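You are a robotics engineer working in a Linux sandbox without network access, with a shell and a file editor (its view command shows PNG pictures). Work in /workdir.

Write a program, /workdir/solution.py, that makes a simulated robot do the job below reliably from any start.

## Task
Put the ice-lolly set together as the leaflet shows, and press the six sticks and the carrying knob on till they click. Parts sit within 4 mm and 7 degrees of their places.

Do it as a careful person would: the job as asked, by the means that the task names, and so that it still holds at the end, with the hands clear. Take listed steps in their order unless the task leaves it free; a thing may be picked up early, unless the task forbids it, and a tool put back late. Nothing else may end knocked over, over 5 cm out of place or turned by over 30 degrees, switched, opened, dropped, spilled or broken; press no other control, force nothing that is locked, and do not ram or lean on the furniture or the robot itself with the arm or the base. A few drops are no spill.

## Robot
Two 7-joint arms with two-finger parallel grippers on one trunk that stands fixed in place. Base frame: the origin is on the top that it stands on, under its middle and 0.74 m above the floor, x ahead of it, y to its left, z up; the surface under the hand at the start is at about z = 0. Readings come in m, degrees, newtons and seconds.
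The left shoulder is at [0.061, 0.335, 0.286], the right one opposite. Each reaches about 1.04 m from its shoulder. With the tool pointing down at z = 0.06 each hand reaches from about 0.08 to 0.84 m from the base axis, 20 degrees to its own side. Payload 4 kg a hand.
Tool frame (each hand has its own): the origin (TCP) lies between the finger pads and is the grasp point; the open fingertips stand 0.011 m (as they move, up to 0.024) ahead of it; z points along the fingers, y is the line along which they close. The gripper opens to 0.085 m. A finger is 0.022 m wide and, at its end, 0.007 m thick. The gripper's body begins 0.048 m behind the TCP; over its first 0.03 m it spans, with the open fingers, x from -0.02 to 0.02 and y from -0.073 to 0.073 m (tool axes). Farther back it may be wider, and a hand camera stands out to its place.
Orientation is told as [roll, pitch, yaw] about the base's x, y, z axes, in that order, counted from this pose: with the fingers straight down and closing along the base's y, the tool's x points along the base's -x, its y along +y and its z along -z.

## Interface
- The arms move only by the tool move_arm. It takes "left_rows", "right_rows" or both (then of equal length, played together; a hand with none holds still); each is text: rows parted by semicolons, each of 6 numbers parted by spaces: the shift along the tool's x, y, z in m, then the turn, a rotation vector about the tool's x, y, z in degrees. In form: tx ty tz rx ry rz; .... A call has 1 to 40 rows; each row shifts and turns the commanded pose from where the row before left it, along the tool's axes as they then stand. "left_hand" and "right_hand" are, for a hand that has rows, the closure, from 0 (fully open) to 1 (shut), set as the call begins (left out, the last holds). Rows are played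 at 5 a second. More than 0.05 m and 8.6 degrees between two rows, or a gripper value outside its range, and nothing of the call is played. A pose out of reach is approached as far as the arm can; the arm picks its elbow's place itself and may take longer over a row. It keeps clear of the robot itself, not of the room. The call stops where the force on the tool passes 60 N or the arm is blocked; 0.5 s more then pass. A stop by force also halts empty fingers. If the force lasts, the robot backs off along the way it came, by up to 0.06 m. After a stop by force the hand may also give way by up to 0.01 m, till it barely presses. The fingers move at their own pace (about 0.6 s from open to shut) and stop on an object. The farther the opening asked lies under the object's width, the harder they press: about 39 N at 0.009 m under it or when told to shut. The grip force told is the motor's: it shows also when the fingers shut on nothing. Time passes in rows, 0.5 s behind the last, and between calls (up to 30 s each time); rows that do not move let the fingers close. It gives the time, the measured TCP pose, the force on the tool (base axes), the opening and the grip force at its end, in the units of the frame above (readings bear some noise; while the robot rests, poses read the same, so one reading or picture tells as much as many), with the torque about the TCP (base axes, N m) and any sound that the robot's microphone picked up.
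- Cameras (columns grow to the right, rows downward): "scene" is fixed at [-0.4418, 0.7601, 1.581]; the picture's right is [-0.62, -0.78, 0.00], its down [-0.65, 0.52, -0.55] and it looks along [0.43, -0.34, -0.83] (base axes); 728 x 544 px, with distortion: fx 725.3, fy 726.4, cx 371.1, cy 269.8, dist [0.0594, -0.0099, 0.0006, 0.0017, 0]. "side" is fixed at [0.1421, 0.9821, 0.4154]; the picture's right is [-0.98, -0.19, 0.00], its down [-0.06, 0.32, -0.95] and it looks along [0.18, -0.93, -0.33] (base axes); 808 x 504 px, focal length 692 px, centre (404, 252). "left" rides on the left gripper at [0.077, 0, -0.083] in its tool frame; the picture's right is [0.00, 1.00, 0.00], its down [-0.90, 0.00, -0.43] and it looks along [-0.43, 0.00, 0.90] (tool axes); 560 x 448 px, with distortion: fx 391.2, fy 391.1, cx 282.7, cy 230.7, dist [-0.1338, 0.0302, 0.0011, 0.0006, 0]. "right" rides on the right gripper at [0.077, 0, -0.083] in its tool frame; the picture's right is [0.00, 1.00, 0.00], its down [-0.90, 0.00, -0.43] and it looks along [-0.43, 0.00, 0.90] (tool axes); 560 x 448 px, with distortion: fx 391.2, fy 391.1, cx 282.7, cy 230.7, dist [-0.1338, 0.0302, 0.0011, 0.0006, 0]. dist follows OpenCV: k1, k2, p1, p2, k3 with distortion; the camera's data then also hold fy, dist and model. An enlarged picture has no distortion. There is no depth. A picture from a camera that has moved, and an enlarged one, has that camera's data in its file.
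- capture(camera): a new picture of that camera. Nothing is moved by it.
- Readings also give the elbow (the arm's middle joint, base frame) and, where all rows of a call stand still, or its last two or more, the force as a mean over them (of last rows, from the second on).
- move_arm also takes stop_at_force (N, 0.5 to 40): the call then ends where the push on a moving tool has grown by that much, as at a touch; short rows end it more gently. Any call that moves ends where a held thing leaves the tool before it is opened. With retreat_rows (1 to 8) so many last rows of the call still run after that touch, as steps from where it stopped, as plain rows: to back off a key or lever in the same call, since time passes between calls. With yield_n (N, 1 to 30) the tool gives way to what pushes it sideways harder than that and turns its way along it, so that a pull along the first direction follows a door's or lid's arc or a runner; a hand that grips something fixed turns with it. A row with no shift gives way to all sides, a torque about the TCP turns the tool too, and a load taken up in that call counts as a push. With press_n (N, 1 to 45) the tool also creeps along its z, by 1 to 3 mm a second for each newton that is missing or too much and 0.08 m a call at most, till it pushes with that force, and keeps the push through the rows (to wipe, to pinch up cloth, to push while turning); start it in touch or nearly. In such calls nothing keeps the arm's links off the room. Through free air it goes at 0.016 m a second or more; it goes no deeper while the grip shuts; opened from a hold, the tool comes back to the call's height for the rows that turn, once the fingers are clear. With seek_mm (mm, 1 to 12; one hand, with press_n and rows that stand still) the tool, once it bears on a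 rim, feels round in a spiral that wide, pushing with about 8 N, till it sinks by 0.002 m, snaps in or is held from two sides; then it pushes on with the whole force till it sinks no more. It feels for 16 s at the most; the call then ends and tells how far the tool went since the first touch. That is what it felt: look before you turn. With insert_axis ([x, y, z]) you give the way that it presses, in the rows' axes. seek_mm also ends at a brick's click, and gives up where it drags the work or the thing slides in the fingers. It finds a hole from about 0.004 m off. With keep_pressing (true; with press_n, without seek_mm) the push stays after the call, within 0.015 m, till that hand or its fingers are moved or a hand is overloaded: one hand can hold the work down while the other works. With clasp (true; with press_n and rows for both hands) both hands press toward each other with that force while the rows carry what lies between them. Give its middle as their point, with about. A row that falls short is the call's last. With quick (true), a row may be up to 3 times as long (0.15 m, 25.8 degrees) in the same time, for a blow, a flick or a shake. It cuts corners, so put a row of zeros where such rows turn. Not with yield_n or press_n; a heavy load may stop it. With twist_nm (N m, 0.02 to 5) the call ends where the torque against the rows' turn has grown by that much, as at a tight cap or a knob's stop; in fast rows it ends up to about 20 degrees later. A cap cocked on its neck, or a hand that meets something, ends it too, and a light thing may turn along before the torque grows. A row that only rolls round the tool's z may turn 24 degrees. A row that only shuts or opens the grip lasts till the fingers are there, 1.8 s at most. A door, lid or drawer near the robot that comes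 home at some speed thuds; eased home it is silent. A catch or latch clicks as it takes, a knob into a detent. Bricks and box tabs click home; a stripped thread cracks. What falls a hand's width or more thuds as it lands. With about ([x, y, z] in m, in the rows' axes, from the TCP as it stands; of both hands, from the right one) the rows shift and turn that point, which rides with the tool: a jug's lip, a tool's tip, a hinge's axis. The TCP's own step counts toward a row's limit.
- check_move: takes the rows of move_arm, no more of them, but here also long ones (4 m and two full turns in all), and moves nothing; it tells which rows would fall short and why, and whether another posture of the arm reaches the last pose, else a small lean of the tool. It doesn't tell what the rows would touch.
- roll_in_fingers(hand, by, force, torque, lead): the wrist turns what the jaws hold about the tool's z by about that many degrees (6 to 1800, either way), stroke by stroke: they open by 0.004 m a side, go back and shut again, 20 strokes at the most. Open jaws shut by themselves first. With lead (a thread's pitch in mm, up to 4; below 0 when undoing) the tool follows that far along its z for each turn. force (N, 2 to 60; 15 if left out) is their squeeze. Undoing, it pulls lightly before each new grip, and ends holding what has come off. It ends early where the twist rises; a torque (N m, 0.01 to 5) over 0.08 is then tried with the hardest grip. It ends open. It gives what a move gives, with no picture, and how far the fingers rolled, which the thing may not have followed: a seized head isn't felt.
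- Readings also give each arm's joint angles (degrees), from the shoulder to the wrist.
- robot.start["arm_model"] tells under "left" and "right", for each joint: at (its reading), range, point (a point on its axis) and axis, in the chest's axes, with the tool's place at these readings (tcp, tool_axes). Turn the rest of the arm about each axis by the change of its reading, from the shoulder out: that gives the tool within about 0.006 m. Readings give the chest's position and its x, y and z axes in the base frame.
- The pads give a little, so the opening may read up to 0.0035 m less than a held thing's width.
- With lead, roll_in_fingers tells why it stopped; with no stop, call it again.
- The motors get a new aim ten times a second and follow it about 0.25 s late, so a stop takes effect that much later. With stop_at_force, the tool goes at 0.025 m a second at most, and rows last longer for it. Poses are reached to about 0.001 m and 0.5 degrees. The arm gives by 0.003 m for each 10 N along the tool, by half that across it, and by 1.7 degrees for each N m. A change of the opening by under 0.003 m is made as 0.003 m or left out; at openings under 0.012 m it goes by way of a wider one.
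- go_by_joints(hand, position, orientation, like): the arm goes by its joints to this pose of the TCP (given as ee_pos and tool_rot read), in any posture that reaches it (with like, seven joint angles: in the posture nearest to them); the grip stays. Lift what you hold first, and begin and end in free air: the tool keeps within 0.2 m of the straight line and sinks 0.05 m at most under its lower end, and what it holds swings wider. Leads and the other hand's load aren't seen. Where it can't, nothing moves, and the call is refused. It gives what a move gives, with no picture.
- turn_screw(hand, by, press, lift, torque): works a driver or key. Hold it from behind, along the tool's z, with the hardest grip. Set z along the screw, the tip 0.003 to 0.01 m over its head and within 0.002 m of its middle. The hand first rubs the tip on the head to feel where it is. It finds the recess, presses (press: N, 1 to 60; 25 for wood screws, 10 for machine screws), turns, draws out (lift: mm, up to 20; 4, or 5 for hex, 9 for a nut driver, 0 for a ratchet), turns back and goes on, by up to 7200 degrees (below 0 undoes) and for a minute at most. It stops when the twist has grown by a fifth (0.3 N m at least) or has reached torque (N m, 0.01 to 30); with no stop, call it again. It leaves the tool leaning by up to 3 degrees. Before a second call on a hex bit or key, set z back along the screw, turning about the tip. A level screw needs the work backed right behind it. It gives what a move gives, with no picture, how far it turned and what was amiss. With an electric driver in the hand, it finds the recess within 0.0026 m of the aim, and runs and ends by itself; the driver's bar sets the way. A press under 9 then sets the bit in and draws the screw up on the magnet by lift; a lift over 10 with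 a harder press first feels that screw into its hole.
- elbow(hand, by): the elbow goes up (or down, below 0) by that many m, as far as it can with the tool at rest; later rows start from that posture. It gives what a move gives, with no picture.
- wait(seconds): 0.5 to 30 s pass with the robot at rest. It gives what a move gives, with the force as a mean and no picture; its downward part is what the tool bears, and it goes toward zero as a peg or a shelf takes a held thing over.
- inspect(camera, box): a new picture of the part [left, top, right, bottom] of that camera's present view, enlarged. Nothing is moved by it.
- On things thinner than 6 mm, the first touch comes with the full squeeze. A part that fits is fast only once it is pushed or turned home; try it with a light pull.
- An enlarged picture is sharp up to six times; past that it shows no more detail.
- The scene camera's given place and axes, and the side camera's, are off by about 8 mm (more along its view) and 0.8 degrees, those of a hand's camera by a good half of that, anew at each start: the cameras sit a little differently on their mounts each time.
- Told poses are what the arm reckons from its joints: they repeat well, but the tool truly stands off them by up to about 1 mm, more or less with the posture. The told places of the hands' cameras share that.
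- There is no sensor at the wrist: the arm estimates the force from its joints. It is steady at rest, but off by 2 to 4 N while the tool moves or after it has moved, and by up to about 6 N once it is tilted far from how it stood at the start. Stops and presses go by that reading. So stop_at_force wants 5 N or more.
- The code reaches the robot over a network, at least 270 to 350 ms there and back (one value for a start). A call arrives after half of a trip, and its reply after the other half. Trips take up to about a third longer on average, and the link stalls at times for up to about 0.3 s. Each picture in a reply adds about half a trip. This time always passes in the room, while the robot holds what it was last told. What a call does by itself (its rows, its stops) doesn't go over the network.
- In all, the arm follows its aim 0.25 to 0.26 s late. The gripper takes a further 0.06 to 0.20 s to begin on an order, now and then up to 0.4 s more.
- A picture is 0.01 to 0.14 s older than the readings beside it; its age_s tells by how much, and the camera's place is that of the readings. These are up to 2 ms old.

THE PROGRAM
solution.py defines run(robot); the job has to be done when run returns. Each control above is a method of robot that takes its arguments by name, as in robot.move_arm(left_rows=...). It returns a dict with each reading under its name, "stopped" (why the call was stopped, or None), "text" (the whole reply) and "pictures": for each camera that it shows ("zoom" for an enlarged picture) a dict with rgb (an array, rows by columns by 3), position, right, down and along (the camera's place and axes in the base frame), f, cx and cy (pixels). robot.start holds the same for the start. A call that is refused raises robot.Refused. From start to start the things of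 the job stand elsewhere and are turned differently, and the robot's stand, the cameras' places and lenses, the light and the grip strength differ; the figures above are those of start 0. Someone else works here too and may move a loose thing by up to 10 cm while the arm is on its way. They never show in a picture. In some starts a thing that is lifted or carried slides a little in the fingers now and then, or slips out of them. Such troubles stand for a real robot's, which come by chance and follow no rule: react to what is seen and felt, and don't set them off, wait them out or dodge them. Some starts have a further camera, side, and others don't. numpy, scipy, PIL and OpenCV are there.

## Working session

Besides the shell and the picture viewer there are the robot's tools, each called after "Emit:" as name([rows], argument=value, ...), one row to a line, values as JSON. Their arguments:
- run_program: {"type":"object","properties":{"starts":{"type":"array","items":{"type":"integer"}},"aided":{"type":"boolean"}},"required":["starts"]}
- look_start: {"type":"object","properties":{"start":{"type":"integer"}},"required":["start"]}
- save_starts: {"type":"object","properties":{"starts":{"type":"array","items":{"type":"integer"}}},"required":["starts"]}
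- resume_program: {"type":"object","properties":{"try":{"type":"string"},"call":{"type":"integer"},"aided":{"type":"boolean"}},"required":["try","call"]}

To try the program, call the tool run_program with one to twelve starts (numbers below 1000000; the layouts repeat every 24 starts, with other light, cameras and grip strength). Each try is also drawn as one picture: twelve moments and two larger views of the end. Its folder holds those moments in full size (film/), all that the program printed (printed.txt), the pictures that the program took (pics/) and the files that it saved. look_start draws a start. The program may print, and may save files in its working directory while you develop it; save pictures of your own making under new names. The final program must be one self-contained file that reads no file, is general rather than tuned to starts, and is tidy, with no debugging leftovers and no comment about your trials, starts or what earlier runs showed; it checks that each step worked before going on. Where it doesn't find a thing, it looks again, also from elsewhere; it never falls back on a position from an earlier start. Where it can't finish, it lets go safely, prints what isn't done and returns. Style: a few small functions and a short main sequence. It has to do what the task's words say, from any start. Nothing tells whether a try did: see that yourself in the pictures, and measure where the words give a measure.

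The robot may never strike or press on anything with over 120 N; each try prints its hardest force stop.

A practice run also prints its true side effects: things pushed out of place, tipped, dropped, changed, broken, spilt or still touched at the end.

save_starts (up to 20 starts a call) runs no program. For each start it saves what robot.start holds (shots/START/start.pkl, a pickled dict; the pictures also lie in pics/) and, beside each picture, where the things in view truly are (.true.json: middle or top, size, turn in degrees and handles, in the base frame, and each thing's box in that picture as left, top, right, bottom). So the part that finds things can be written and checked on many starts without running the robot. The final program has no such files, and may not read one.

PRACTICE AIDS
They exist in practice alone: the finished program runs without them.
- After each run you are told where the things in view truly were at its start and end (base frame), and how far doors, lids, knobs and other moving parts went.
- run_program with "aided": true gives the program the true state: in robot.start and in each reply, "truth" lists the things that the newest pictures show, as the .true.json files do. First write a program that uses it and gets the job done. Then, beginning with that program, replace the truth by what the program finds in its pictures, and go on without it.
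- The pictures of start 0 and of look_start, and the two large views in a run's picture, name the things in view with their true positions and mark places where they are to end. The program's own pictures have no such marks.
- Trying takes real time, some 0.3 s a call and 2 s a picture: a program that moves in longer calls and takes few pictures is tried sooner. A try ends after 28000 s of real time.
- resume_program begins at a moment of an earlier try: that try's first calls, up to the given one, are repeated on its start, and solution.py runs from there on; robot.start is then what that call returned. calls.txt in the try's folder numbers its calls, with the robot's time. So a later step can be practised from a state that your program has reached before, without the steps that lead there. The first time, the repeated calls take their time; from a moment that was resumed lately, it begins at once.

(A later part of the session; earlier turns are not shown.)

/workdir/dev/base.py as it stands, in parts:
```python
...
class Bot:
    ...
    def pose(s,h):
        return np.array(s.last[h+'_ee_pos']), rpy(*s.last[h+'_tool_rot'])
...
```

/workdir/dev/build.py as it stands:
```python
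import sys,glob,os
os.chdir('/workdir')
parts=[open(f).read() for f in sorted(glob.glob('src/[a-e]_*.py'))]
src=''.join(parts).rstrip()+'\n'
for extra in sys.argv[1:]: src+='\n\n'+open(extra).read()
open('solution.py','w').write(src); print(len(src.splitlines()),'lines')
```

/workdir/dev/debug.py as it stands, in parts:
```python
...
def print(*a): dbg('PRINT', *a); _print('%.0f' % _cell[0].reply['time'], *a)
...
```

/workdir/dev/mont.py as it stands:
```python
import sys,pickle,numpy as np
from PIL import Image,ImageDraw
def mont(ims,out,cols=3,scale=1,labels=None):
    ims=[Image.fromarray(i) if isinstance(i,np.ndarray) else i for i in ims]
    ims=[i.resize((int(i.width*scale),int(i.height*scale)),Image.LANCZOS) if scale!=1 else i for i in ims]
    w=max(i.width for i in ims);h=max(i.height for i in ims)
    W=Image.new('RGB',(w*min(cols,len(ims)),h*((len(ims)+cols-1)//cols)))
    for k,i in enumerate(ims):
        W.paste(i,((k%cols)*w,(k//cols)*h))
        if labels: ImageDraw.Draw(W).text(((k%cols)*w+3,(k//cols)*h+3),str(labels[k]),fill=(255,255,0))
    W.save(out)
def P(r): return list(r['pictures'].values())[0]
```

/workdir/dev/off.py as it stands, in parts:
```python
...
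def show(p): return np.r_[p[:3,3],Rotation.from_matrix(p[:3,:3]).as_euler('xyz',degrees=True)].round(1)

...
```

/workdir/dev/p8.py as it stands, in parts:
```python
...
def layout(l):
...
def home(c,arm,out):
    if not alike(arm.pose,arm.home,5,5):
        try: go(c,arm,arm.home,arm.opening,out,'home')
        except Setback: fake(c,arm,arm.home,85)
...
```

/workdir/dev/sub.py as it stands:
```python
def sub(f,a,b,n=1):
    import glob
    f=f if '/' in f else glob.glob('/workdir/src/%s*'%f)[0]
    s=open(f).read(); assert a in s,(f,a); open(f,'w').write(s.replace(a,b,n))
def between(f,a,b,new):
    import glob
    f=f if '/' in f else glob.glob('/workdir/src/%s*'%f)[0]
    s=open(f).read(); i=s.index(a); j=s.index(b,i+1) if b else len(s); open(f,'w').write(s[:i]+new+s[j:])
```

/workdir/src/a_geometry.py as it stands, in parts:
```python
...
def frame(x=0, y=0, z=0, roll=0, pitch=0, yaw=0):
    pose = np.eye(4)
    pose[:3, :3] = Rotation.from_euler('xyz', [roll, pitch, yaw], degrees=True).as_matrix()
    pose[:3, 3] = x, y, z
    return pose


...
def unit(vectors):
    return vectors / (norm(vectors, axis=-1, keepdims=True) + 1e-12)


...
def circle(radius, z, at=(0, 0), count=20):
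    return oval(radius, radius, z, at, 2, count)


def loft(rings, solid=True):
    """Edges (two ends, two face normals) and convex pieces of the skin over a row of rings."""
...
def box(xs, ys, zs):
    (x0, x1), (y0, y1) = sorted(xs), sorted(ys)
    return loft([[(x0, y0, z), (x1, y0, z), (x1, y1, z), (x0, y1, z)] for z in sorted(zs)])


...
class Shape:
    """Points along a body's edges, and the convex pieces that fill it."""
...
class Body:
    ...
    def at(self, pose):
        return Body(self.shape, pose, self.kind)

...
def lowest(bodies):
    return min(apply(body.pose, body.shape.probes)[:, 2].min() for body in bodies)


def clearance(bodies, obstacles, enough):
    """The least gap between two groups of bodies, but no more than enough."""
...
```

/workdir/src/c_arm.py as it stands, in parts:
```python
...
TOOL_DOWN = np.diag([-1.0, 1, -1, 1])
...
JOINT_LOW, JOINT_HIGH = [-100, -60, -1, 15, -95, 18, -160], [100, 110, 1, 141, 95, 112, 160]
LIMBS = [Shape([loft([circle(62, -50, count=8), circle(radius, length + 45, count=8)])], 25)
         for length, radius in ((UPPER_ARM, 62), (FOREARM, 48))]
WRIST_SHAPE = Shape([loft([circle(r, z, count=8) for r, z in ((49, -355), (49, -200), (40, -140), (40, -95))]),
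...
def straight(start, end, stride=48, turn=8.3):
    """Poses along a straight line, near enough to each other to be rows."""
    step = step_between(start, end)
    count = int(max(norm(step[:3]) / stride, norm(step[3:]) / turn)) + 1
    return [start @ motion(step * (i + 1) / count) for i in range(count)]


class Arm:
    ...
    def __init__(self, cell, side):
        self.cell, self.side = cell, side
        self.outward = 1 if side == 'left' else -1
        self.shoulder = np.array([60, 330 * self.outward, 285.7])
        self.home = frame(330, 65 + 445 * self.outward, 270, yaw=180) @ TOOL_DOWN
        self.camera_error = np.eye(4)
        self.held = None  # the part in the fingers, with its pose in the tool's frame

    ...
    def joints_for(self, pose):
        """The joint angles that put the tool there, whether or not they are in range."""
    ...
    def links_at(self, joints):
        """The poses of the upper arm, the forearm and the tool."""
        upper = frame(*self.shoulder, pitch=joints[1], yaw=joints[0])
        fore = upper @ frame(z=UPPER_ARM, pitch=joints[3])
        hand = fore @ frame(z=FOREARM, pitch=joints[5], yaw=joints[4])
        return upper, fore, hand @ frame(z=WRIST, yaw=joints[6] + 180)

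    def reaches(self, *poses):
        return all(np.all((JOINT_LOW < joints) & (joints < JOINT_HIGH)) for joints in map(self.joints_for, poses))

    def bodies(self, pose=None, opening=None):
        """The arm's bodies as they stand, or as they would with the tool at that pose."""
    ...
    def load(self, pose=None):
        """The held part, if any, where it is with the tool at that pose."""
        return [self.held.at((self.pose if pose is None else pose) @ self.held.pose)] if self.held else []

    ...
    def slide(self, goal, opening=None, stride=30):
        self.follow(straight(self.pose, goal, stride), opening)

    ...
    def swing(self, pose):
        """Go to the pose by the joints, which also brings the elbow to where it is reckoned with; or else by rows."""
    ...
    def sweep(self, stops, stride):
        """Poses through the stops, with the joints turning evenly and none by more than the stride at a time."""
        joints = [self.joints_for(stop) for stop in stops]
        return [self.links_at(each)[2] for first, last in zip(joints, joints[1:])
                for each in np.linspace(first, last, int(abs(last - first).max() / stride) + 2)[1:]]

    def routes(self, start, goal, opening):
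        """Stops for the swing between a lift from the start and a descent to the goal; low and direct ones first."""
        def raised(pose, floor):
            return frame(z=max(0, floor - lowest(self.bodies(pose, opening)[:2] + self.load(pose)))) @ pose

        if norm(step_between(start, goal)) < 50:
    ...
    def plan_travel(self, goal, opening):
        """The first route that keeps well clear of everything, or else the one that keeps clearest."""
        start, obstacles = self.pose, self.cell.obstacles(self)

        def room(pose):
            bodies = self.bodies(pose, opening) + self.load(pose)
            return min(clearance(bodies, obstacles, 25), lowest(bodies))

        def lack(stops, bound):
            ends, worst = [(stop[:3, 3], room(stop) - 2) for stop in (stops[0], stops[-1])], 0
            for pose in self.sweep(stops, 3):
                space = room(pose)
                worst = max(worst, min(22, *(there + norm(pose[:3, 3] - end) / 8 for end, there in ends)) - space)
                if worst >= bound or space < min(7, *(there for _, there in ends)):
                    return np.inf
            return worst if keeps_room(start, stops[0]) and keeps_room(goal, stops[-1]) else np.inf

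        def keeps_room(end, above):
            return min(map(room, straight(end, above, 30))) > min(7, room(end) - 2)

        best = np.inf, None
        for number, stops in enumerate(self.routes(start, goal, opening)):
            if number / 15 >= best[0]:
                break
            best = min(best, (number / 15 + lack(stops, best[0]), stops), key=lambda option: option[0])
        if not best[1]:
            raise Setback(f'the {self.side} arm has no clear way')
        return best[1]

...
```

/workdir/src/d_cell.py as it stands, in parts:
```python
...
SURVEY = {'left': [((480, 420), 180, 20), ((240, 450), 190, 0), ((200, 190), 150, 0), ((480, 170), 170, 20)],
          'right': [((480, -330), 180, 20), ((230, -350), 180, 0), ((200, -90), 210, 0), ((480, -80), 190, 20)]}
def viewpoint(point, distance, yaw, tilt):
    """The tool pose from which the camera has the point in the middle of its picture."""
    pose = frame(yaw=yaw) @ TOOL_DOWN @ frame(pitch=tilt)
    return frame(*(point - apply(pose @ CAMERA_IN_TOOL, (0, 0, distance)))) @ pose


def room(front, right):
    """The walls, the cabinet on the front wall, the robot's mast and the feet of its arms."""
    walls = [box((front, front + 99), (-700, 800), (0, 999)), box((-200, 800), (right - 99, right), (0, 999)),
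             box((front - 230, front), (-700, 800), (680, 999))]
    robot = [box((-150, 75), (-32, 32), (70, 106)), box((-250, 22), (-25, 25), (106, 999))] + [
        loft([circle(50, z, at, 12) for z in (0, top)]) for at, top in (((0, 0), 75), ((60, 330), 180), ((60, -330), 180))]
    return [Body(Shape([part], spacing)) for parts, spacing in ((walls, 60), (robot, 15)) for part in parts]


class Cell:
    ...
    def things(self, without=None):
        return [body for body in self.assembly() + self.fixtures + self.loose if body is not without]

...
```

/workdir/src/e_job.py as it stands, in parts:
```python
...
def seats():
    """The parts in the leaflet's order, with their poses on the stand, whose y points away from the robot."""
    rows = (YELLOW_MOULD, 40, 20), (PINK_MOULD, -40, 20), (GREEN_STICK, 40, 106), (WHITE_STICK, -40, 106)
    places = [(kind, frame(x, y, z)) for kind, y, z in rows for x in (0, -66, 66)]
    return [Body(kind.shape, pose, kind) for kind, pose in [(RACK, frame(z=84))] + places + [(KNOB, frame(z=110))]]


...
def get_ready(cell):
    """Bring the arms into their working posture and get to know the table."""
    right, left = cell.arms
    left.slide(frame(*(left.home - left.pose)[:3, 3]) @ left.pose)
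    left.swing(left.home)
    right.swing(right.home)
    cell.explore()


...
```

```bash
cd /workdir; export OMP_NUM_THREADS=1 OPENBLAS_NUM_THREADS=1; python3 - <<'E'
import sys; sys.path.insert(0,'dev'); from sub import *
sub('c_', """        self.home = frame(330, 65 + 445 * self.outward, 270, yaw=180) @ TOOL_DOWN
""", """        self.home = self.links_at(PARKED)[2]
""")
sub('c_', """LIMBS = [""", """PARKED = np.array([0, -20, 0, 95, 0, 75, 0])  # high up and drawn back, out of the other arm's way
LIMBS = [""")
sub('e_', """    left.slide(frame(*(left.home - left.pose)[:3, 3]) @ left.pose)
    left.swing(left.home)
    right.swing(right.home)
""", """    left.slide(frame(*(330, 510, 270) - left.pose[:3, 3]) @ left.pose)
    for arm, y in (left, 510), (right, -380):
        arm.swing(frame(330, y, 270, yaw=180) @ TOOL_DOWN)
""")
E
python3 dev/build.py dev/debug.py; head -20 dev/v5.py; cat dev/base.py | head -30; cd dev; python3 - <<'E'
from p8 import *
c=layout(1)
for a in c.arms:
    print(show(a.home@TOOL_DOWN), a.joints_for(a.home).round(), a.joints_for(frame(330,-380,270,yaw=180)@TOOL_DOWN).round(), clearance(a.bodies(a.home,85),room(640,-475),200), lowest(a.bodies(a.home,85)[:2]))
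E
```

```text
1613 lines
from off import *
K={k.name:k for k in NAMES.values()}
def cached(s):
    c,vs=load(sorted(glob.glob(f'runs/008_start{s}'))[-1]); ce,out=pickle.load(open(f'v/c{s}.pkl','rb'))
    for a,e in zip(c.arms,ce): a.camera_error=e
    return c,vs,[Body(K[n].shape,p,K[n]) for n,p,t in out if t],[Body(K[n].shape,p,K[n]) for n,p,t in out if not t]
def crop(v,b,others,half=55):
    im=draw(v,[b],others,2); u=(v.project(b.centre[None])[0]*2).astype(int); im=np.pad(im,((300,300),(300,300),(0,0)))
    u=u.clip(0,[1120,896]); return cv2.resize(im[u[1]+300-2*half:u[1]+300+2*half,u[0]+300-2*half:u[0]+300+2*half],(200,200))
if __name__=='__main__':
    ims=[];lab=[]
    for s in range(12):
        c,vs,good,bad=cached(s); sv=[v for v in vs if v.tag=='survey']
        for b in bad:
            sc=support(b,sv,good)
            if sc>.36:
                v=max(sv,key=lambda v:support(b,[v],good)); ims.append(crop(v,b,good)); lab.append('%d %s %.2f z%d'%(s,b.kind.name,sc,b.pose[2,3]))
    mont(ims[:40],'v/a.png',8,labels=lab); print(len(ims))
import numpy as np, cv2, pickle, os, time
from scipy.spatial.transform import Rotation as Rot
R0=np.diag([-1.,1.,-1.])
def rpy(r,p,y): return Rot.from_euler('xyz',[r,p,y],degrees=True).as_matrix()@R0
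class Bot:
    def __init__(s,robot):
        s.r=robot; s.last=robot.start; s.log=[]
    def pose(s,h):
        return np.array(s.last[h+'_ee_pos']), rpy(*s.last[h+'_tool_rot'])
    def rows(s,h,way,step=0.04,turn=8):
        p,R=s.pose(h); out=[]
        for q,Q in way:
            q=np.array(q,float)
            rv=Rot.from_matrix(R.T@Q).as_rotvec(degrees=True)
            n=max(1,int(np.ceil(max(np.linalg.norm(q-p)/step,np.linalg.norm(rv)/turn))))
            d=(q-p)/n; dR=Rot.from_rotvec(rv/n,degrees=True).as_matrix()
            for i in range(n):
                out.append(np.r_[R.T@d,rv/n]); R=R@dR
            p=q
        return out
    def go(s,h,way,grip=None,step=0.04,turn=8,still=0,**kw):
        rows=s.rows(h,way,step,turn)+[np.zeros(6)]*still
        for i in range(0,len(rows),40):
            a={h+'_rows':';'.join(' '.join('%.5f'%v for v in r) for r in rows[i:i+40])}
            if grip is not None: a[h+'_hand']=grip
            s.last=s.r.move_arm(**a,**kw)
            if s.last['stopped']: print('STOP',s.last['stopped']); break
        return s.last
    def cap(s,c,tag=''):
        r=s.r.capture(camera=c); s.log.append((tag,r)); return r
[ 374.5 -330.   494.5    0.    30.   180. ] [  0. -20.   0.  95.   0.  75.  -0.] [-10.  -2.   0. 116.   0.  66. -10.] 32.73886260826549 479.4219211818263
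[374.5 330.  494.5   0.   30.  180. ] [  0. -20.   0.  95.   0.  75.  -0.] [-69.  66.   0.   6.   0. 108. -69.] 32.73886260826549 479.4219211818263
```

```bash
cd /workdir; export OMP_NUM_THREADS=1 OPENBLAS_NUM_THREADS=1; head -12 dev/off.py; (timeout 560 python3 dev/p8.py "[1,11,22,19,0,2,3,4,5,6,7,8]" 0 > v/p8a.txt 2>&1 &  timeout 560 python3 dev/p8.py "[9,10,12,13,14,15,16,17,18,20,21,23]" 0 > v/p8b.txt 2>&1; wait); cat v/p8a.txt v/p8b.txt
```

```text
"""offline harness"""
import sys,glob,pickle,json,time,os
sys.path.insert(0,'/workdir/dev'); os.chdir('/workdir')
from mont import mont
exec(compile(''.join(open(f).read() for f in sorted(glob.glob('src/[a-e]_*.py'))),'ALL','exec'))
np.set_printoptions(suppress=True,linewidth=200,precision=2)
class FakeCell:
    def __init__(s): s.arms=[Arm(s,'left'),Arm(s,'right')]
    def partner(s,a): return s.arms[a is s.arms[0]]
def load(folder):
    c=FakeCell(); vs=[]
    for e in pickle.load(open(folder+'/log.pkl','rb')):
1 43s slow-pick 11s
11 75s slow-home 9s; down; slow-offer 13s
22 67s NOWAY-pick; wsL [ 311. -294.] c71 w9 0s; NOWAY-pick; wsL [ 311. -294.] c77 w9 0s; NOWAY-down; down
19 52s slow-pick 10s; slow-offer 9s
0 26s 
2 24s 
3 25s early; down; down
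4 43s slow-down 17s; down
5 30s early; down
6 32s early; down
7 22s 
8 19s 
9 50s slow-pick 17s
10 26s down
12 39s early; down
13 38s early; down
14 43s early; down; slow-offer 8s; down
15 26s 
16 110s slow-pick 13s; slow-pick 20s; slow-pick 20s
17 28s 
18 56s gsR [ 498. -140.] c72 w9 0s; NOWAY-pick
20 38s early; NOWAY-down; NOWAY-down; NOWAY-down; down; gsL [ 313. -204.] c72 w9 1s; down
21 29s early; down
23 21s 
```

```bash
cd /workdir; export OMP_NUM_THREADS=1 OPENBLAS_NUM_THREADS=1; (timeout 560 python3 dev/p9.py "[22,18]" > v/p8a.txt 2>&1 &  timeout 560 python3 dev/p9.py "[20]" > v/p8b.txt 2>&1; wait); cat v/p8a.txt v/p8b.txt
```

```text
pick left from [374.5 330.  494.5   0.   30.  180. ] [  0. -20.   0.  95.  -0.  75.   0.] to [ 271.  -305.8  120.4  -13.6    0.8  144.8] [-77.  71.   0.  19.  11.  98. -41.] (25,) (25,)
  up 20 True [  0. -19.   0.  91.  -0.  78.   0.] (25,) 490.0
  up 40 True [  0. -18.   0.  86.  -0.  82.   0.] (25,) 510.0
  up 60 True [  0. -17.   0.  82.  -0.  85.   0.] (25,) 530.0
  up 80 True [  0. -16.   0.  77.  -0.  89.   0.] (25,) 550.0
  up 100 True [  0. -14.   0.  72.  -0.  93.   0.] (25,) 570.0
  up 130 True [  0. -12.   0.  64.  -0.  98.   0.] (25,) 600.0
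^ 22
pick left from [374.5 330.  494.5   0.   30.  180. ] [  0. -20.   0.  95.  -0.  75.   0.] to [ 347.  -332.9  108.9   -1.1   12.1  105. ] [-66.  58.   0.  49.  -1.  60.   9.] (25,) (13, 1, '-4')
  up 20 True [  0. -19.   0.  91.  -0.  78.   0.] (25,) 499.0
  up 40 True [  0. -18.   0.  86.  -0.  82.   0.] (25,) 519.0
  up 60 True [  0. -17.   0.  82.  -0.  85.   0.] (25,) 539.0
  up 80 True [  0. -16.   0.  77.  -0.  89.   0.] (25,) 559.0
  up 100 True [  0. -14.   0.  72.  -0.  93.   0.] (25,) 579.0
  up 130 True [  0. -12.   0.  64.  -0.  98.   0.] (25,) 609.0
   2 [[375.0, 330.0, 494.0], [347.0, -333.0, 129.0]] ((-21, 3, '2'), [528.0, 22.0, 395.0])
   2 [[375.0, 330.0, 494.0], [347.0, -333.0, 164.0]] ((-22, 3, '-4'), [382.0, -304.0, 196.0])
   2 [[375.0, 330.0, 494.0], [347.0, -333.0, 199.0]] ((-29, 1, '-4'), [347.0, -333.0, 199.0])
   2 [[375.0, 330.0, 494.0], [347.0, -333.0, 234.0]] ((-39, 3, '-4'), [347.0, -333.0, 234.0])
   3 [[375.0, 330.0, 494.0], [440.0, 0.0, 387.0], [347.0, -333.0, 129.0]] ((-11, 3, '-4'), [383.0, -289.0, 186.0])
^ 18
down left from [435.4  37.1 110.1  12.9  -0.  154.2] [-30.  35.   0.  99. -18.  46.   9.] to [ 546.  -258.9   72.8   12.     0.   180. ] [-47.  73.   0.  23.  -8.  75. -46.] (25,) (25,)
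  up 20 True [-30.  33.   0.  98. -17.  49.   7.] (25,) 92.0
  up 40 True [-30.  31.   0.  97. -16.  52.   6.] (25,) 112.0
  up 60 True [-30.  30.   0.  95. -16.  55.   5.] (25,) 132.0
  up 80 True [-30.  28.   0.  93. -15.  58.   4.] (25,) 152.0
  up 100 True [-30.  27.   0.  92. -15.  62.   3.] (25,) 172.0
  up 130 True [-30.  25.   0.  88. -14.  66.   2.] (25,) 202.0
^ 20
```

```bash
cd /workdir; export OMP_NUM_THREADS=1 OPENBLAS_NUM_THREADS=1; python3 - <<'E'
import sys; sys.path.insert(0,'dev'); from sub import *
sub('c_', "[0, -20, 0, 95, 0, 75, 0]", "[0, -28, 0, 85, 0, 82, 0]")
sub('c_', """            return frame(z=max(0, floor - lowest(self.bodies(pose, opening)[:2] + self.load(pose)))) @ pose
""", """            lift = max(0, floor - lowest(self.bodies(pose, opening)[:2] + self.load(pose)))
            inward = unit((self.shoulder - pose[:3, 3])[:2])
            poses = [frame(*inward * share * lift, lift) @ pose for share in (0, 0.5, 1)]
            return next(filter(self.reaches, poses), poses[0])
""")
sub('c_', """            for pose in self.sweep(stops, 3):
""", """            poses = self.sweep(stops, 3)
            for pose in poses[4::8] + poses:
""")
sub('d_', "box((-200, 800), (right - 99, right)", "box((-400, 800), (right - 99, right)")
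E
(timeout 570 python3 dev/p8.py "[1,11,22,19,0,2,3,4,5,6,7,8]" 0 > v/p8a.txt 2>&1 &  timeout 570 python3 dev/p8.py "[18,20,16,9,10,12,13,14,15,17,21,23]" 0 > v/p8b.txt 2>&1; wait); cat v/p8a.txt v/p8b.txt
```

```text
1 44s 
11 68s down; slow-offer 16s
22 38s down
19 233s NOWAY-seat; NOWAY-down; NOWAY-down; NOWAY-down; NOWAY-down; NOWAY-down; NOWAY-down; NOWAY-down; **GAVE UP
0 26s 
2 25s 
3 24s early; down; down
4 27s down
5 31s early; down
6 35s early; down
18 34s gsR [ 498. -140.] c72 w9 0s
20 31s early; down; gsL [ 313. -204.] c72 w9 1s; down
16 227s NOWAY-seat; NOWAY-down; NOWAY-down; NOWAY-down; NOWAY-down; NOWAY-down; NOWAY-down; NOWAY-down; **GAVE UP
9 37s 
10 28s down
```

```bash
cd /workdir; export OMP_NUM_THREADS=1 OPENBLAS_NUM_THREADS=1; (timeout 560 python3 dev/p9.py "[19]" > v/p8a.txt 2>&1 &  timeout 560 python3 dev/p9.py "[16]" > v/p8b.txt 2>&1; wait); cat v/p8a.txt v/p8b.txt
```

```text
seat right from [ 194.   345.   125.8    0.     0.  -146.9] [79. 63.  0. 34. -0. 83. 46.] to [ 286.4   69.1  146.8   -0.     0.  -150.1] [60. 30.  0. 98.  0. 52. 31.] (16, 1, '-2') (16, 4, 'stand')
  up 20 True [79. 63.  0. 31. -0. 86. 46.] (4, 1, '-2') 113.0
  up 40 True [79. 63.  0. 28. -0. 89. 46.] (-1, 1, '-2') 133.0
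  up 60 True [79. 63.  0. 24. -0. 93. 46.] (-1, 1, '-2') 153.0
  up 80 True [79. 63.  0. 19. -0. 98. 46.] (4, 1, '-2') 173.0
  up 100 False [ 79.  65.   0.  11.  -0. 104.  46.] (13, 1, '-2') 193.0
  up 130 False [ 79.  65.   0.   6.  -0. 109.  46.] (7, 1, '-3') 223.0
   2 [[194.0, 345.0, 148.0], [286.0, 69.0, 148.0]] ((9, 1, '-2'), [205.0, 335.0, 149.0])
   2 [[194.0, 345.0, 183.0], [286.0, 69.0, 183.0]] ((6, 1, '-2'), [205.0, 336.0, 185.0])
   2 [[185.0, 300.0, 218.0], [286.0, 69.0, 218.0]] ((12, 0, '-2'), [198.0, 287.0, 220.0])
   2 [[182.0, 283.0, 253.0], [286.0, 69.0, 253.0]] ((10, 1, '-3'), [197.0, 268.0, 255.0])
   3 [[194.0, 345.0, 148.0], [270.0, 150.0, 148.0], [286.0, 69.0, 148.0]] ((6, 1, '-2'), [203.0, 336.0, 149.0])
^ 19
seat right from [ 199.3  348.5  125.8   -0.     0.  -153.1] [78. 65.  0. 31. -0. 84. 52.] to [ 285.4   71.4  146.8    0.     0.  -149.9] [61. 30.  0. 98. -0. 52. 31.] (20, 1, '-2') (16, 4, 'stand')
  up 20 True [78. 64.  0. 28. -0. 87. 52.] (5, 1, '-2') 113.0
  up 40 True [78. 64.  0. 25. -0. 91. 52.] (5, 1, '-2') 133.0
  up 60 True [78. 64.  0. 21. -0. 95. 52.] (5, 1, '-2') 153.0
  up 80 False [ 78.  66.   0.  14.  -0. 100.  52.] (12, 1, '-2') 173.0
  up 100 False [ 78.  68.   0.   6.  -0. 106.  52.] (21, 1, '-2') 193.0
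  up 130 False [ 78.  65.   0.   6.  -0. 109.  52.] (6, 1, '-3') 223.0
   2 [[199.0, 348.0, 148.0], [285.0, 71.0, 148.0]] ((10, 1, '-2'), [209.0, 339.0, 149.0])
   2 [[199.0, 348.0, 183.0], [285.0, 71.0, 183.0]] ((10, 1, '-2'), [209.0, 340.0, 185.0])
   2 [[190.0, 303.0, 218.0], [285.0, 71.0, 218.0]] ((16, 0, '-2'), [203.0, 290.0, 220.0])
   2 [[187.0, 286.0, 253.0], [285.0, 71.0, 253.0]] ((7, 1, '-3'), [200.0, 272.0, 255.0])
   3 [[199.0, 348.0, 148.0], [270.0, 150.0, 148.0], [285.0, 71.0, 148.0]] ((8, 1, '-2'), [208.0, 339.0, 149.0])
^ 16
```

```bash
cd /workdir; export OMP_NUM_THREADS=1 OPENBLAS_NUM_THREADS=1; python3 - <<'E'
import sys; sys.path.insert(0,'dev'); from sub import *
sub('c_', """LIMBS = [Shape([loft([circle(62, -50, count=8), circle(radius, length + 45, count=8)])], 25)
""", """LIMBS = [Shape([loft([circle(r, z, count=8) for r, z in ((44, -50), (62, -15), (radius, length + 45))])], 25)
""")
between('c_', """        def lack(stops, bound):""", """        if not best[1]:""", '''        def checks(stops):
            """Poses along the route, each with the room that is wanted there: less near ends that are tight."""
            ends, swing = [(stop[:3, 3], room(stop) - 2) for stop in (stops[0], stops[-1])], self.sweep(stops, 3)
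            for pose in swing[4::8] + swing:
                yield pose, min(22, *(there + norm(pose[:3, 3] - end) / 8 for end, there in ends))
            for end, above in (start, stops[0]), (goal, stops[-1]):
                yield from product(straight(end, above, 20), [min(7, room(end) - 2)])

        def lack(stops, bound):
            worst = 0
            for pose, wanted in checks(stops):
                space = room(pose)
                worst = max(worst, wanted - space + 3 * max(0, min(7, wanted) - space))
                if worst >= bound or space < min(2, wanted):
                    return np.inf
            return worst

        best = np.inf, None
        for number, stops in enumerate(self.routes(start, goal, opening)):
            if number / 15 >= best[0]:
                break
            best = min(best, (number / 15 + lack(stops, best[0]), stops), key=lambda option: option[0])
''')
E
cat dev/sub.py; sed -n '/def plan_travel/,/def travel/p' src/c_arm.py
(timeout 570 python3 dev/p8.py "[19,1,11,22,0,2,3,4,5,6,7,8]" 0 > v/p8a.txt 2>&1 &  timeout 570 python3 dev/p8.py "[16,18,20,9,10,12,13,14,15,17,21,23]" 0 > v/p8b.txt 2>&1; wait); cat v/p8a.txt v/p8b.txt
```

```text
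def sub(f,a,b,n=1):
    import glob
    f=f if '/' in f else glob.glob('/workdir/src/%s*'%f)[0]
    s=open(f).read(); assert a in s,(f,a); open(f,'w').write(s.replace(a,b,n))
def between(f,a,b,new):
    import glob
    f=f if '/' in f else glob.glob('/workdir/src/%s*'%f)[0]
    s=open(f).read(); i=s.index(a); j=s.index(b,i+1) if b else len(s); open(f,'w').write(s[:i]+new+s[j:])
    def plan_travel(self, goal, opening):
        """The first route that keeps well clear of everything, or else the one that keeps clearest."""
        start, obstacles = self.pose, self.cell.obstacles(self)

        def room(pose):
            bodies = self.bodies(pose, opening) + self.load(pose)
            return min(clearance(bodies, obstacles, 25), lowest(bodies))

        def checks(stops):
            """Poses along the route, each with the room that is wanted there: less near ends that are tight."""
            ends, swing = [(stop[:3, 3], room(stop) - 2) for stop in (stops[0], stops[-1])], self.sweep(stops, 3)
            for pose in swing[4::8] + swing:
                yield pose, min(22, *(there + norm(pose[:3, 3] - end) / 8 for end, there in ends))
            for end, above in (start, stops[0]), (goal, stops[-1]):
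                yield from product(straight(end, above, 20), [min(7, room(end) - 2)])

        def lack(stops, bound):
            worst = 0
            for pose, wanted in checks(stops):
                space = room(pose)
                worst = max(worst, wanted - space + 3 * max(0, min(7, wanted) - space))
                if worst >= bound or space < min(2, wanted):
                    return np.inf
            return worst

        best = np.inf, None
        for number, stops in enumerate(self.routes(start, goal, opening)):
            if number / 15 >= best[0]:
                break
            best = min(best, (number / 15 + lack(stops, best[0]), stops), key=lambda option: option[0])
        if not best[1]:
            raise Setback(f'the {self.side} arm has no clear way')
        return best[1]

    def travel(self, goal, opening=None):
19 41s 
1 42s 
11 68s down; slow-offer 11s
22 37s down
0 29s 
2 28s 
3 25s early; down; down
4 30s down
5 31s early; down
6 34s early; down
7 22s 
8 25s 
16 52s 
18 36s gsR [ 498. -140.] c72 w9 0s
20 30s early; down; gsL [ 313. -204.] c72 w9 1s; down
9 37s 
10 29s down
12 47s early; down
13 39s early; down
14 37s early; down; down
15 30s 
17 27s 
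21 30s early; down
23 21s 
```

```bash
cd /workdir/dev; export OMP_NUM_THREADS=1 OPENBLAS_NUM_THREADS=1; python3 - <<'E'
from p8 import *
def blame(c,arm,pose,op,obs):
    best=(60,)
    for i,b in enumerate(arm.bodies(pose,op)+arm.load(pose)):
        for j,o in enumerate(obs): best=min(best,(round(float(clearance([b],[o],60))),i,o.kind.name if o.kind else str(j)))
    return best
cs=[layout(l) for l in range(24)]
c=cs[0]
for arm in c.arms:
  for shift,turn,steeper in [((0, 0), 0, 0), ((-20, 45), 20, 8), ((10, -45), -20, 4)]:
    for point,yaw,tilt in SURVEY[arm.side]:
        p=viewpoint(np.array((*np.add(point,shift),0)),385,yaw+turn,min(22,tilt+steeper))
        print(arm.side,shift,point,p[:3,3].round(),arm.reaches(p),arm.joints_for(p).round(),blame(c,arm,p,85,room(655,-486)),min(blame(k,arm,p,85,k.things()+[s.at(k.stand.pose@s.pose) for s in seats()]) for k in cs))
for k in cs: print(k.stand.pose[:2,3].round(), show(k.stand.pose)[5], end='; ')
E
```

```text
right (0, 0) (480, -330) [ 473. -330.  279.] True [  0.   3.   0. 112.  -0.  44.   0.] (48, 1, '2') (60,)
right (0, 0) (230, -350) [ 319. -350.  264.] True [ -4.  -4.   0. 118.   0.  65.  -4.] (52, 2, '7') (60,)
right (0, 0) (200, -90) [277. -46. 264.] True [ 53.  10.   0. 104.   0.  66.  23.] (46, 2, '7') (60,)
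right (0, 0) (480, -80) [473. -81. 279.] True [ 37.  13.   0. 100. -12.  49.  33.] (42, 2, '7') (60,)
right (-20, 45) (480, -330) [ 444. -291.  278.] True [ -0.  -1.   0. 117.  11.  43. -27.] (55, 2, '7') (60,)
right (-20, 45) (230, -350) [ 258. -288.  274.] True [ 10. -19.   0. 128.   2.  63. -11.] (43, 2, '7') (60,)
right (-20, 45) (200, -90) [213.  -6. 274.] True [ 67.   4.   0. 110.  -3.  59.  18.] (52, 2, '7') (60,)
right (-20, 45) (480, -80) [445. -43. 278.] True [ 39.  11.   0. 104.  -5.  43.  12.] (44, 2, '7') (60,)
right (10, -45) (480, -330) [ 474. -369.  278.] True [  0.   3.   0. 113. -11.  43.  27.] (44, 0, '1') (60,)
right (10, -45) (230, -350) [ 306. -419.  270.] True [-20.  -7.   0. 120.  -0.  63.   0.] (-10, 0, '1') (60,)
right (10, -45) (200, -90) [ 279. -123.  270.] True [ 46.  -0.   0. 114.  -3.  63.  37.] (55, 2, '7') (60,)
right (10, -45) (480, -80) [ 473. -122.  278.] True [ 37.  12.   0. 102. -20.  52.  58.] (43, 2, '7') (60,)
left (0, 0) (480, 420) [473. 420. 279.] True [ 16.   5.   0. 111.  -8.  46.  21.] (44, 1, '2') (60,)
left (0, 0) (240, 450) [327. 465. 264.] True [ 27.   2.   0. 113.   0.  65.  17.] (54, 2, '6') (60,)
left (0, 0) (200, 190) [277. 146. 264.] True [-40.  -0.   0. 115.  -0.  65. -10.] (56, 2, '6') (60,)
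left (0, 0) (480, 170) [473. 171. 279.] True [-24.   7.   0. 108.   7.  46. -18.] (44, 1, '2') (58, 0, 'leaflet')
left (-20, 45) (480, 420) [444. 459. 278.] True [ 18.   1.   0. 115.   1.  41.  -3.] (55, 2, '6') (60,)
left (-20, 45) (240, 450) [264. 521. 274.] True [ 45.  -7.   0. 120.  -2.  59.  16.] (49, 2, '6') (60,)
left (-20, 45) (200, 190) [230. 226. 274.] True [-37. -19.   0. 128.   4.  64. -29.] (44, 2, '6') (60,)
left (-20, 45) (480, 170) [443. 212. 278.] True [-27.   3.   0. 114.  18.  47. -48.] (53, 2, '6') (60,)
left (10, -45) (480, 420) [474. 381. 278.] True [ 16.   5.   0. 111. -18.  47.  47.] (50, 1, '2') (60,)
left (10, -45) (240, 450) [319. 393. 270.] True [ 16.  -6.   0. 119.  -2.  63.  26.] (50, 2, '6') (60,)
left (10, -45) (200, 190) [255.  91. 270.] True [-51.  -0.   0. 114.   0.  62.  -1.] (56, 2, '6') (60,)
left (10, -45) (480, 170) [475. 133. 278.] True [-24.   8.   0. 107.  -3.  42.   8.] (43, 1, '2') (55, 0, 'leaflet')
[334.  70.] -90.0; [285.  69.] -90.0; [337.  70.] -90.0; [334.  69.] -90.1; [330.  35.] -87.7; [335.  71.] -90.0; [335.  70.] -90.1; [350.  73.] -86.5; [336.  71.] -90.0; [358.  24.] -104.3; [343.  36.] -87.4; [284.  71.] -90.0; [285.  70.] -90.0; [284.  70.] -90.0; [285.  70.] -90.2; [324.  34.] -90.3; [285.  71.] -89.9; [316.  31.] -88.1; [342.  94.] -84.6; [286.  69.] -90.1; [336.  71.] -90.0; [334.  70.] -90.0; [334.  69.] -90.2; [334.  70.] -90.0; 
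```

```bash
cd /workdir; python3 - <<'E'
import sys; sys.path.insert(0,'dev'); from sub import *
sub('d_', "((10, -45), -20, 4)", "((20, -12), -20, 4)")
E
python3 dev/build.py dev/debug.py; cp -r src src_bak5; cat dev/L; for s in 44 45; do grep -n -B12 -A3 "PRINT.*\(rack is not\|no clear\)" runs/016_start$s/log.txt | cut -c1-190 | head -60; done
```

```text
1621 lines
#!/bin/bash
# L run start t0 t1 [width]
awk -v a=$3 -v b=$4 '$2>=a && $2<=b' /workdir/runs/$(printf %03d $1)_start$2/log.txt | grep -v "   off" | sed 's/ head pan.*//; s/ q \[.*\] ey[-0-9]*//' | cut -c1-${5:-170}
63- 67   126 plan_picking 1.0s ('65', 'green stick', '453.5 22.9 11.1 102.9 -0.0 153.9', 'right', 8.8, 22.8, '477.2 16.8 35.1 -12.9 0.0 -26.1')
64- 67   126 plan_picking 0.7s ('14', 'green stick', '453.5 22.9 11.1 102.9 -0.0 153.9', 'left', 8.8, 22.8, '434.1 37.9 35.1 12.9 -0.0 153.9')
65- 67   126 plan_picking 0.4s ('14', 'green stick', '453.5 22.9 11.1 102.9 -0.0 153.9', 'left', 8.8, 22.8, '434.1 37.9 35.1 12.9 -0.0 153.9')
66- 68   158  . go_by_joints L 1  461.4 312.9 211.0 w85.0 F -0.6 0.1 -0.6 q [-4,18,-1,104,-8,58,21] ey344 
67- 69   160  . go_by_joints L 1  442.6 54.1 136.7 w85.0 F -1.0 2.0 1.0 q [27,32,-1,98,-16,50,9] ey234 
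68- 70   162  .  L 1 _hand=0.44 442.1 55.8 117.9 w48.4 F -1.5 0.5 0.4 q [26,34,-1,99,-17,48,10] ey231 
69- 71   162 refit green stick v71 sup 0.65 d 0.3 0.4 0.8 -0.3 0.3 -0.0 at 453.6 23.9 11.4 102.6 -0.0 154.2
70- 72   164  .  L 2 _hand=0.73 437.5 45.5 69.8 w23.0 F -1.3 0.2 0.5 q [27,39,-2,102,-18,40,10] ey213 
71- 73   166  .  L 1 force=9 433.8 38.8 34.8 w23.0 F -0.9 0.7 -0.8 q [28,43,-3,103,-18,35,11] ey202 
72- 74   167  .  L 1 _hand=0.99 434.0 38.9 35.1 w9.0 F -0.9 0.6 -0.8 q [28,43,-3,103,-18,35,11] ey202 
73- 75   169  .  L 5  434.2 39.4 110.7 w9.0 F -0.9 -0.9 -2.5 q [29,35,-1,100,-16,46,7] ey220 
74- 75   169 plan_putting_down 0.3s 545.8 -258.7 37.5 11.9 0.1 -179.9
75: 76   169 PRINT the left arm has no clear way
76- 77   172  . wait R 1 conds=0.5 330.1 -409.7 269.2 w85.0 F -0.1 0.7 0.6 q [-10,-1,6,115,0,66,16] ey-334 
77- 77   172 plan_picking 0.4s ('42', 'green stick', '316.5 -208.7 13.1 101.9 -0.5 44.2', 'left', 9, 23, '291.1 -182.8 36.9 -0.5 13.1 134.0')
78- 77   172 plan_picking 0.5s ('91', 'green stick', '316.5 -208.7 13.1 101.9 -0.5 44.2', 'right', 9, 17, '296.6 -188.4 37.0 -0.5 -12.9 134.3')
79- 77   172 plan_picking 0.2s ('12', 'green stick', '299.4 -388.9 13.1 102.2 -1.0 -108.5', 'right', 48.5, 62.5, '300.4 -389.0 25.8 1.0 -12.8 161.3')
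80- 77   172 plan_picking 0.2s ('12', 'green stick', '299.4 -388.9 13.1 102.2 -1.0 -108.5', 'right', 48.5, 62.5, '300.4 -389.0 25.8 1.0 -12.8 161.3')
81- 77   172 plan_picking 0.2s ('22', 'white stick', '384.3 -376.7 11.7 103.5 -0.6 -129.5', 'right', 9, 23, '403.7 -392.4 34.0 0.6 -11.5 140.4')
82- 77   172 plan_picking 0.3s ('22', 'white stick', '384.3 -376.7 11.7 103.5 -0.6 -129.5', 'right', 9, 23, '403.7 -392.4 34.0 0.6 -11.5 140.4')
83- 77   172 plan_picking 0.4s ('29', 'white stick', '178.1 24.7 9.1 104.3 0.3 82.1', 'right', 48.5, 62.5, '180.7 24.4 24.0 -0.3 2.3 -7.9')
84- 77   172 plan_picking 0.2s ('16', 'white stick', '178.1 24.7 9.1 104.3 0.3 82.1', 'left', 8.8, 22.8, '186.9 47.8 32.9 14.3 0.3 82.1')
85- 77   172 plan_putting_down 0.3s 544.9 -279.1 37.5 11.9 0.1 -134.9
86: 78   172 PRINT the left arm has no clear way
87- 79   177  . wait R 1 conds=0.5 330.1 -409.7 269.2 w85.0 F -0.1 0.7 0.6 q [-10,-1,6,115,0,66,16] ey-334 
88- 79   177 plan_putting_down 0.3s 544.9 560.9 37.5 11.9 0.1 -134.9
89- 79   177 route 1s ['434.5 39.4 152.5', '440.0 300.0 152.5', '544.9 560.9 152.5']
--
812-662  1425  . go_by_joints L 1  334.6 291.0 305.1 w85.0 F -0.2 0.2 -0.1 q [-8,-9,1,118,-16,66,-58] ey326 
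813-663  1428  . go_by_joints L 1  348.6 399.0 287.3 w85.0 F -0.5 -0.5 0.6 q [-15,-2,6,113,-8,66,-12] ey331 
814-664  1432  . go_by_joints L 1  329.7 510.4 270.2 w85.0 F 0.0 -0.5 -0.1 q [-33,5,1,109,0,66,34] ey354 
815-665  1433  .  L 1  330.0 509.9 270.1 w85.0 F 0.4 -0.8 -0.2 q [-33,5,1,108,0,67,34] ey355 
816-665  1433 refit knob v656 sup 0.40 d 15.7 -0.9 2.7 0.3 -13.1 0.0 at 336.5 86.0 141.2 0.5 -13.3 89.3
817-665  1433 check_hold 34.2s 0.3 0.5 69.9 -0.0 -2.0 -180.0
818-665  1433 refit rack v656 sup 0.57 d 1.0 -0.3 0.1 -0.0 -0.0 -0.1 at 335.7 69.9 84.5 0.0 -0.0 -90.5
819-665  1433 target 0.2s 0.0 0.0 0.0 -0.0 0.0 -0.0
820-666  1434  .  R 2  335.8 72.7 208.3 w28.1 F -0.5 1.6 0.3 q [56,30,1,84,1,67,34] ey-156 
821-667  1434 refit knob v667 sup 0.51 d 0.8 0.7 0.3 0.4 0.4 -0.0 at 335.4 71.1 138.7 0.6 0.6 89.8
822-667  1434 check_hold 0.3s 1.1 -0.1 69.6 -0.4 -1.6 -180.0
823-667  1434 refit rack v667 sup 0.19 NONE at 335.7 69.9 84.5 0.0 -0.0 -90.5
824:667  1434 PRINT the rack is not where it was
825-668  1437  . wait R 1 conds=0.5 335.6 72.9 208.3 w28.1 F -0.4 1.4 0.3 q [56,30,1,84,1,67,34] ey-156 
826-669  1438  .  R 2  335.3 72.4 254.5 w28.1 F 0.2 1.5 0.4 q [56,28,0,79,1,74,34] ey-169 
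827-670  1441  . go_by_joints R 1  426.2 -200.9 274.7 w28.1 F -1.2 1.7 -0.2 q [20,14,1,97,0,70,25] ey-300 
754-633  1353 refit knob v633 sup 0.57 d 3.7 3.1 0.7 4.2 -6.7 0.0 at 334.6 74.3 139.2 4.1 -6.7 59.9
755-634  1358  . go_by_joints L 1  349.4 398.7 288.0 w52.7 F 1.4 1.9 -1.3 q [-24,-2,-3,113,-8,66,-12] ey329 
756-635  1361  . go_by_joints L 1  334.9 290.5 305.5 w52.7 F 2.0 2.2 -2.1 q [-10,-9,-1,118,-17,66,-58] ey323 
757-636  1365  . go_by_joints L 1  289.2 196.0 324.0 w52.7 F 2.8 2.2 -1.5 q [2,-16,-1,122,-25,66,-104] ey340 
758-637  1366  .  L 1 _hand=0 289.4 195.3 323.5 w85.3 F 2.8 1.4 -0.9 q [2,-16,0,122,-26,66,-104] ey340 
759-639  1370  . go_by_joints L 1  334.1 290.5 304.8 w85.3 F 0.5 -1.4 -0.4 q [-9,-9,1,118,-17,66,-58] ey326 
760-640  1374  . go_by_joints L 1  348.6 398.2 286.7 w85.3 F 0.0 0.3 -0.2 q [-16,-2,5,113,-8,66,-13] ey331 
761-641  1377  . go_by_joints L 1  329.6 509.8 269.6 w85.3 F 2.1 -0.5 -1.3 q [-32,5,2,109,0,66,34] ey353 
762-642  1378  .  L 1  330.2 510.5 270.1 w85.3 F 2.1 0.1 -1.2 q [-32,5,2,109,0,66,34] ey354 
763-642  1378 refit knob v633 sup 0.64 d 4.0 3.2 1.6 4.1 -6.5 0.0 at 334.7 74.5 140.1 3.9 -6.5 59.9
764-642  1378 check_hold 37.5s 0.6 -0.6 66.9 -0.5 -0.3 -149.7
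765-642  1378 refit rack v633 sup 0.12 NONE at 335.3 69.9 84.4 -0.0 -0.0 -90.1
766:642  1378 PRINT the rack is not where it was
767-643  1380  . wait R 1 conds=0.5 335.1 65.7 206.4 w27.5 F -0.8 -1.0 1.6 q [52,25,-1,94,-5,55,41] ey-195 
768-644  1382  .  R 2  335.1 65.7 252.6 w27.5 F 0.5 -0.8 -0.1 q [52,22,-1,90,-4,63,40] ey-209 
769-645  1384  . go_by_joints R 1  421.0 -200.7 268.4 w27.5 F 1.2 -1.4 -0.3 q [18,11,1,102,-2,64,29] ey-310 
```

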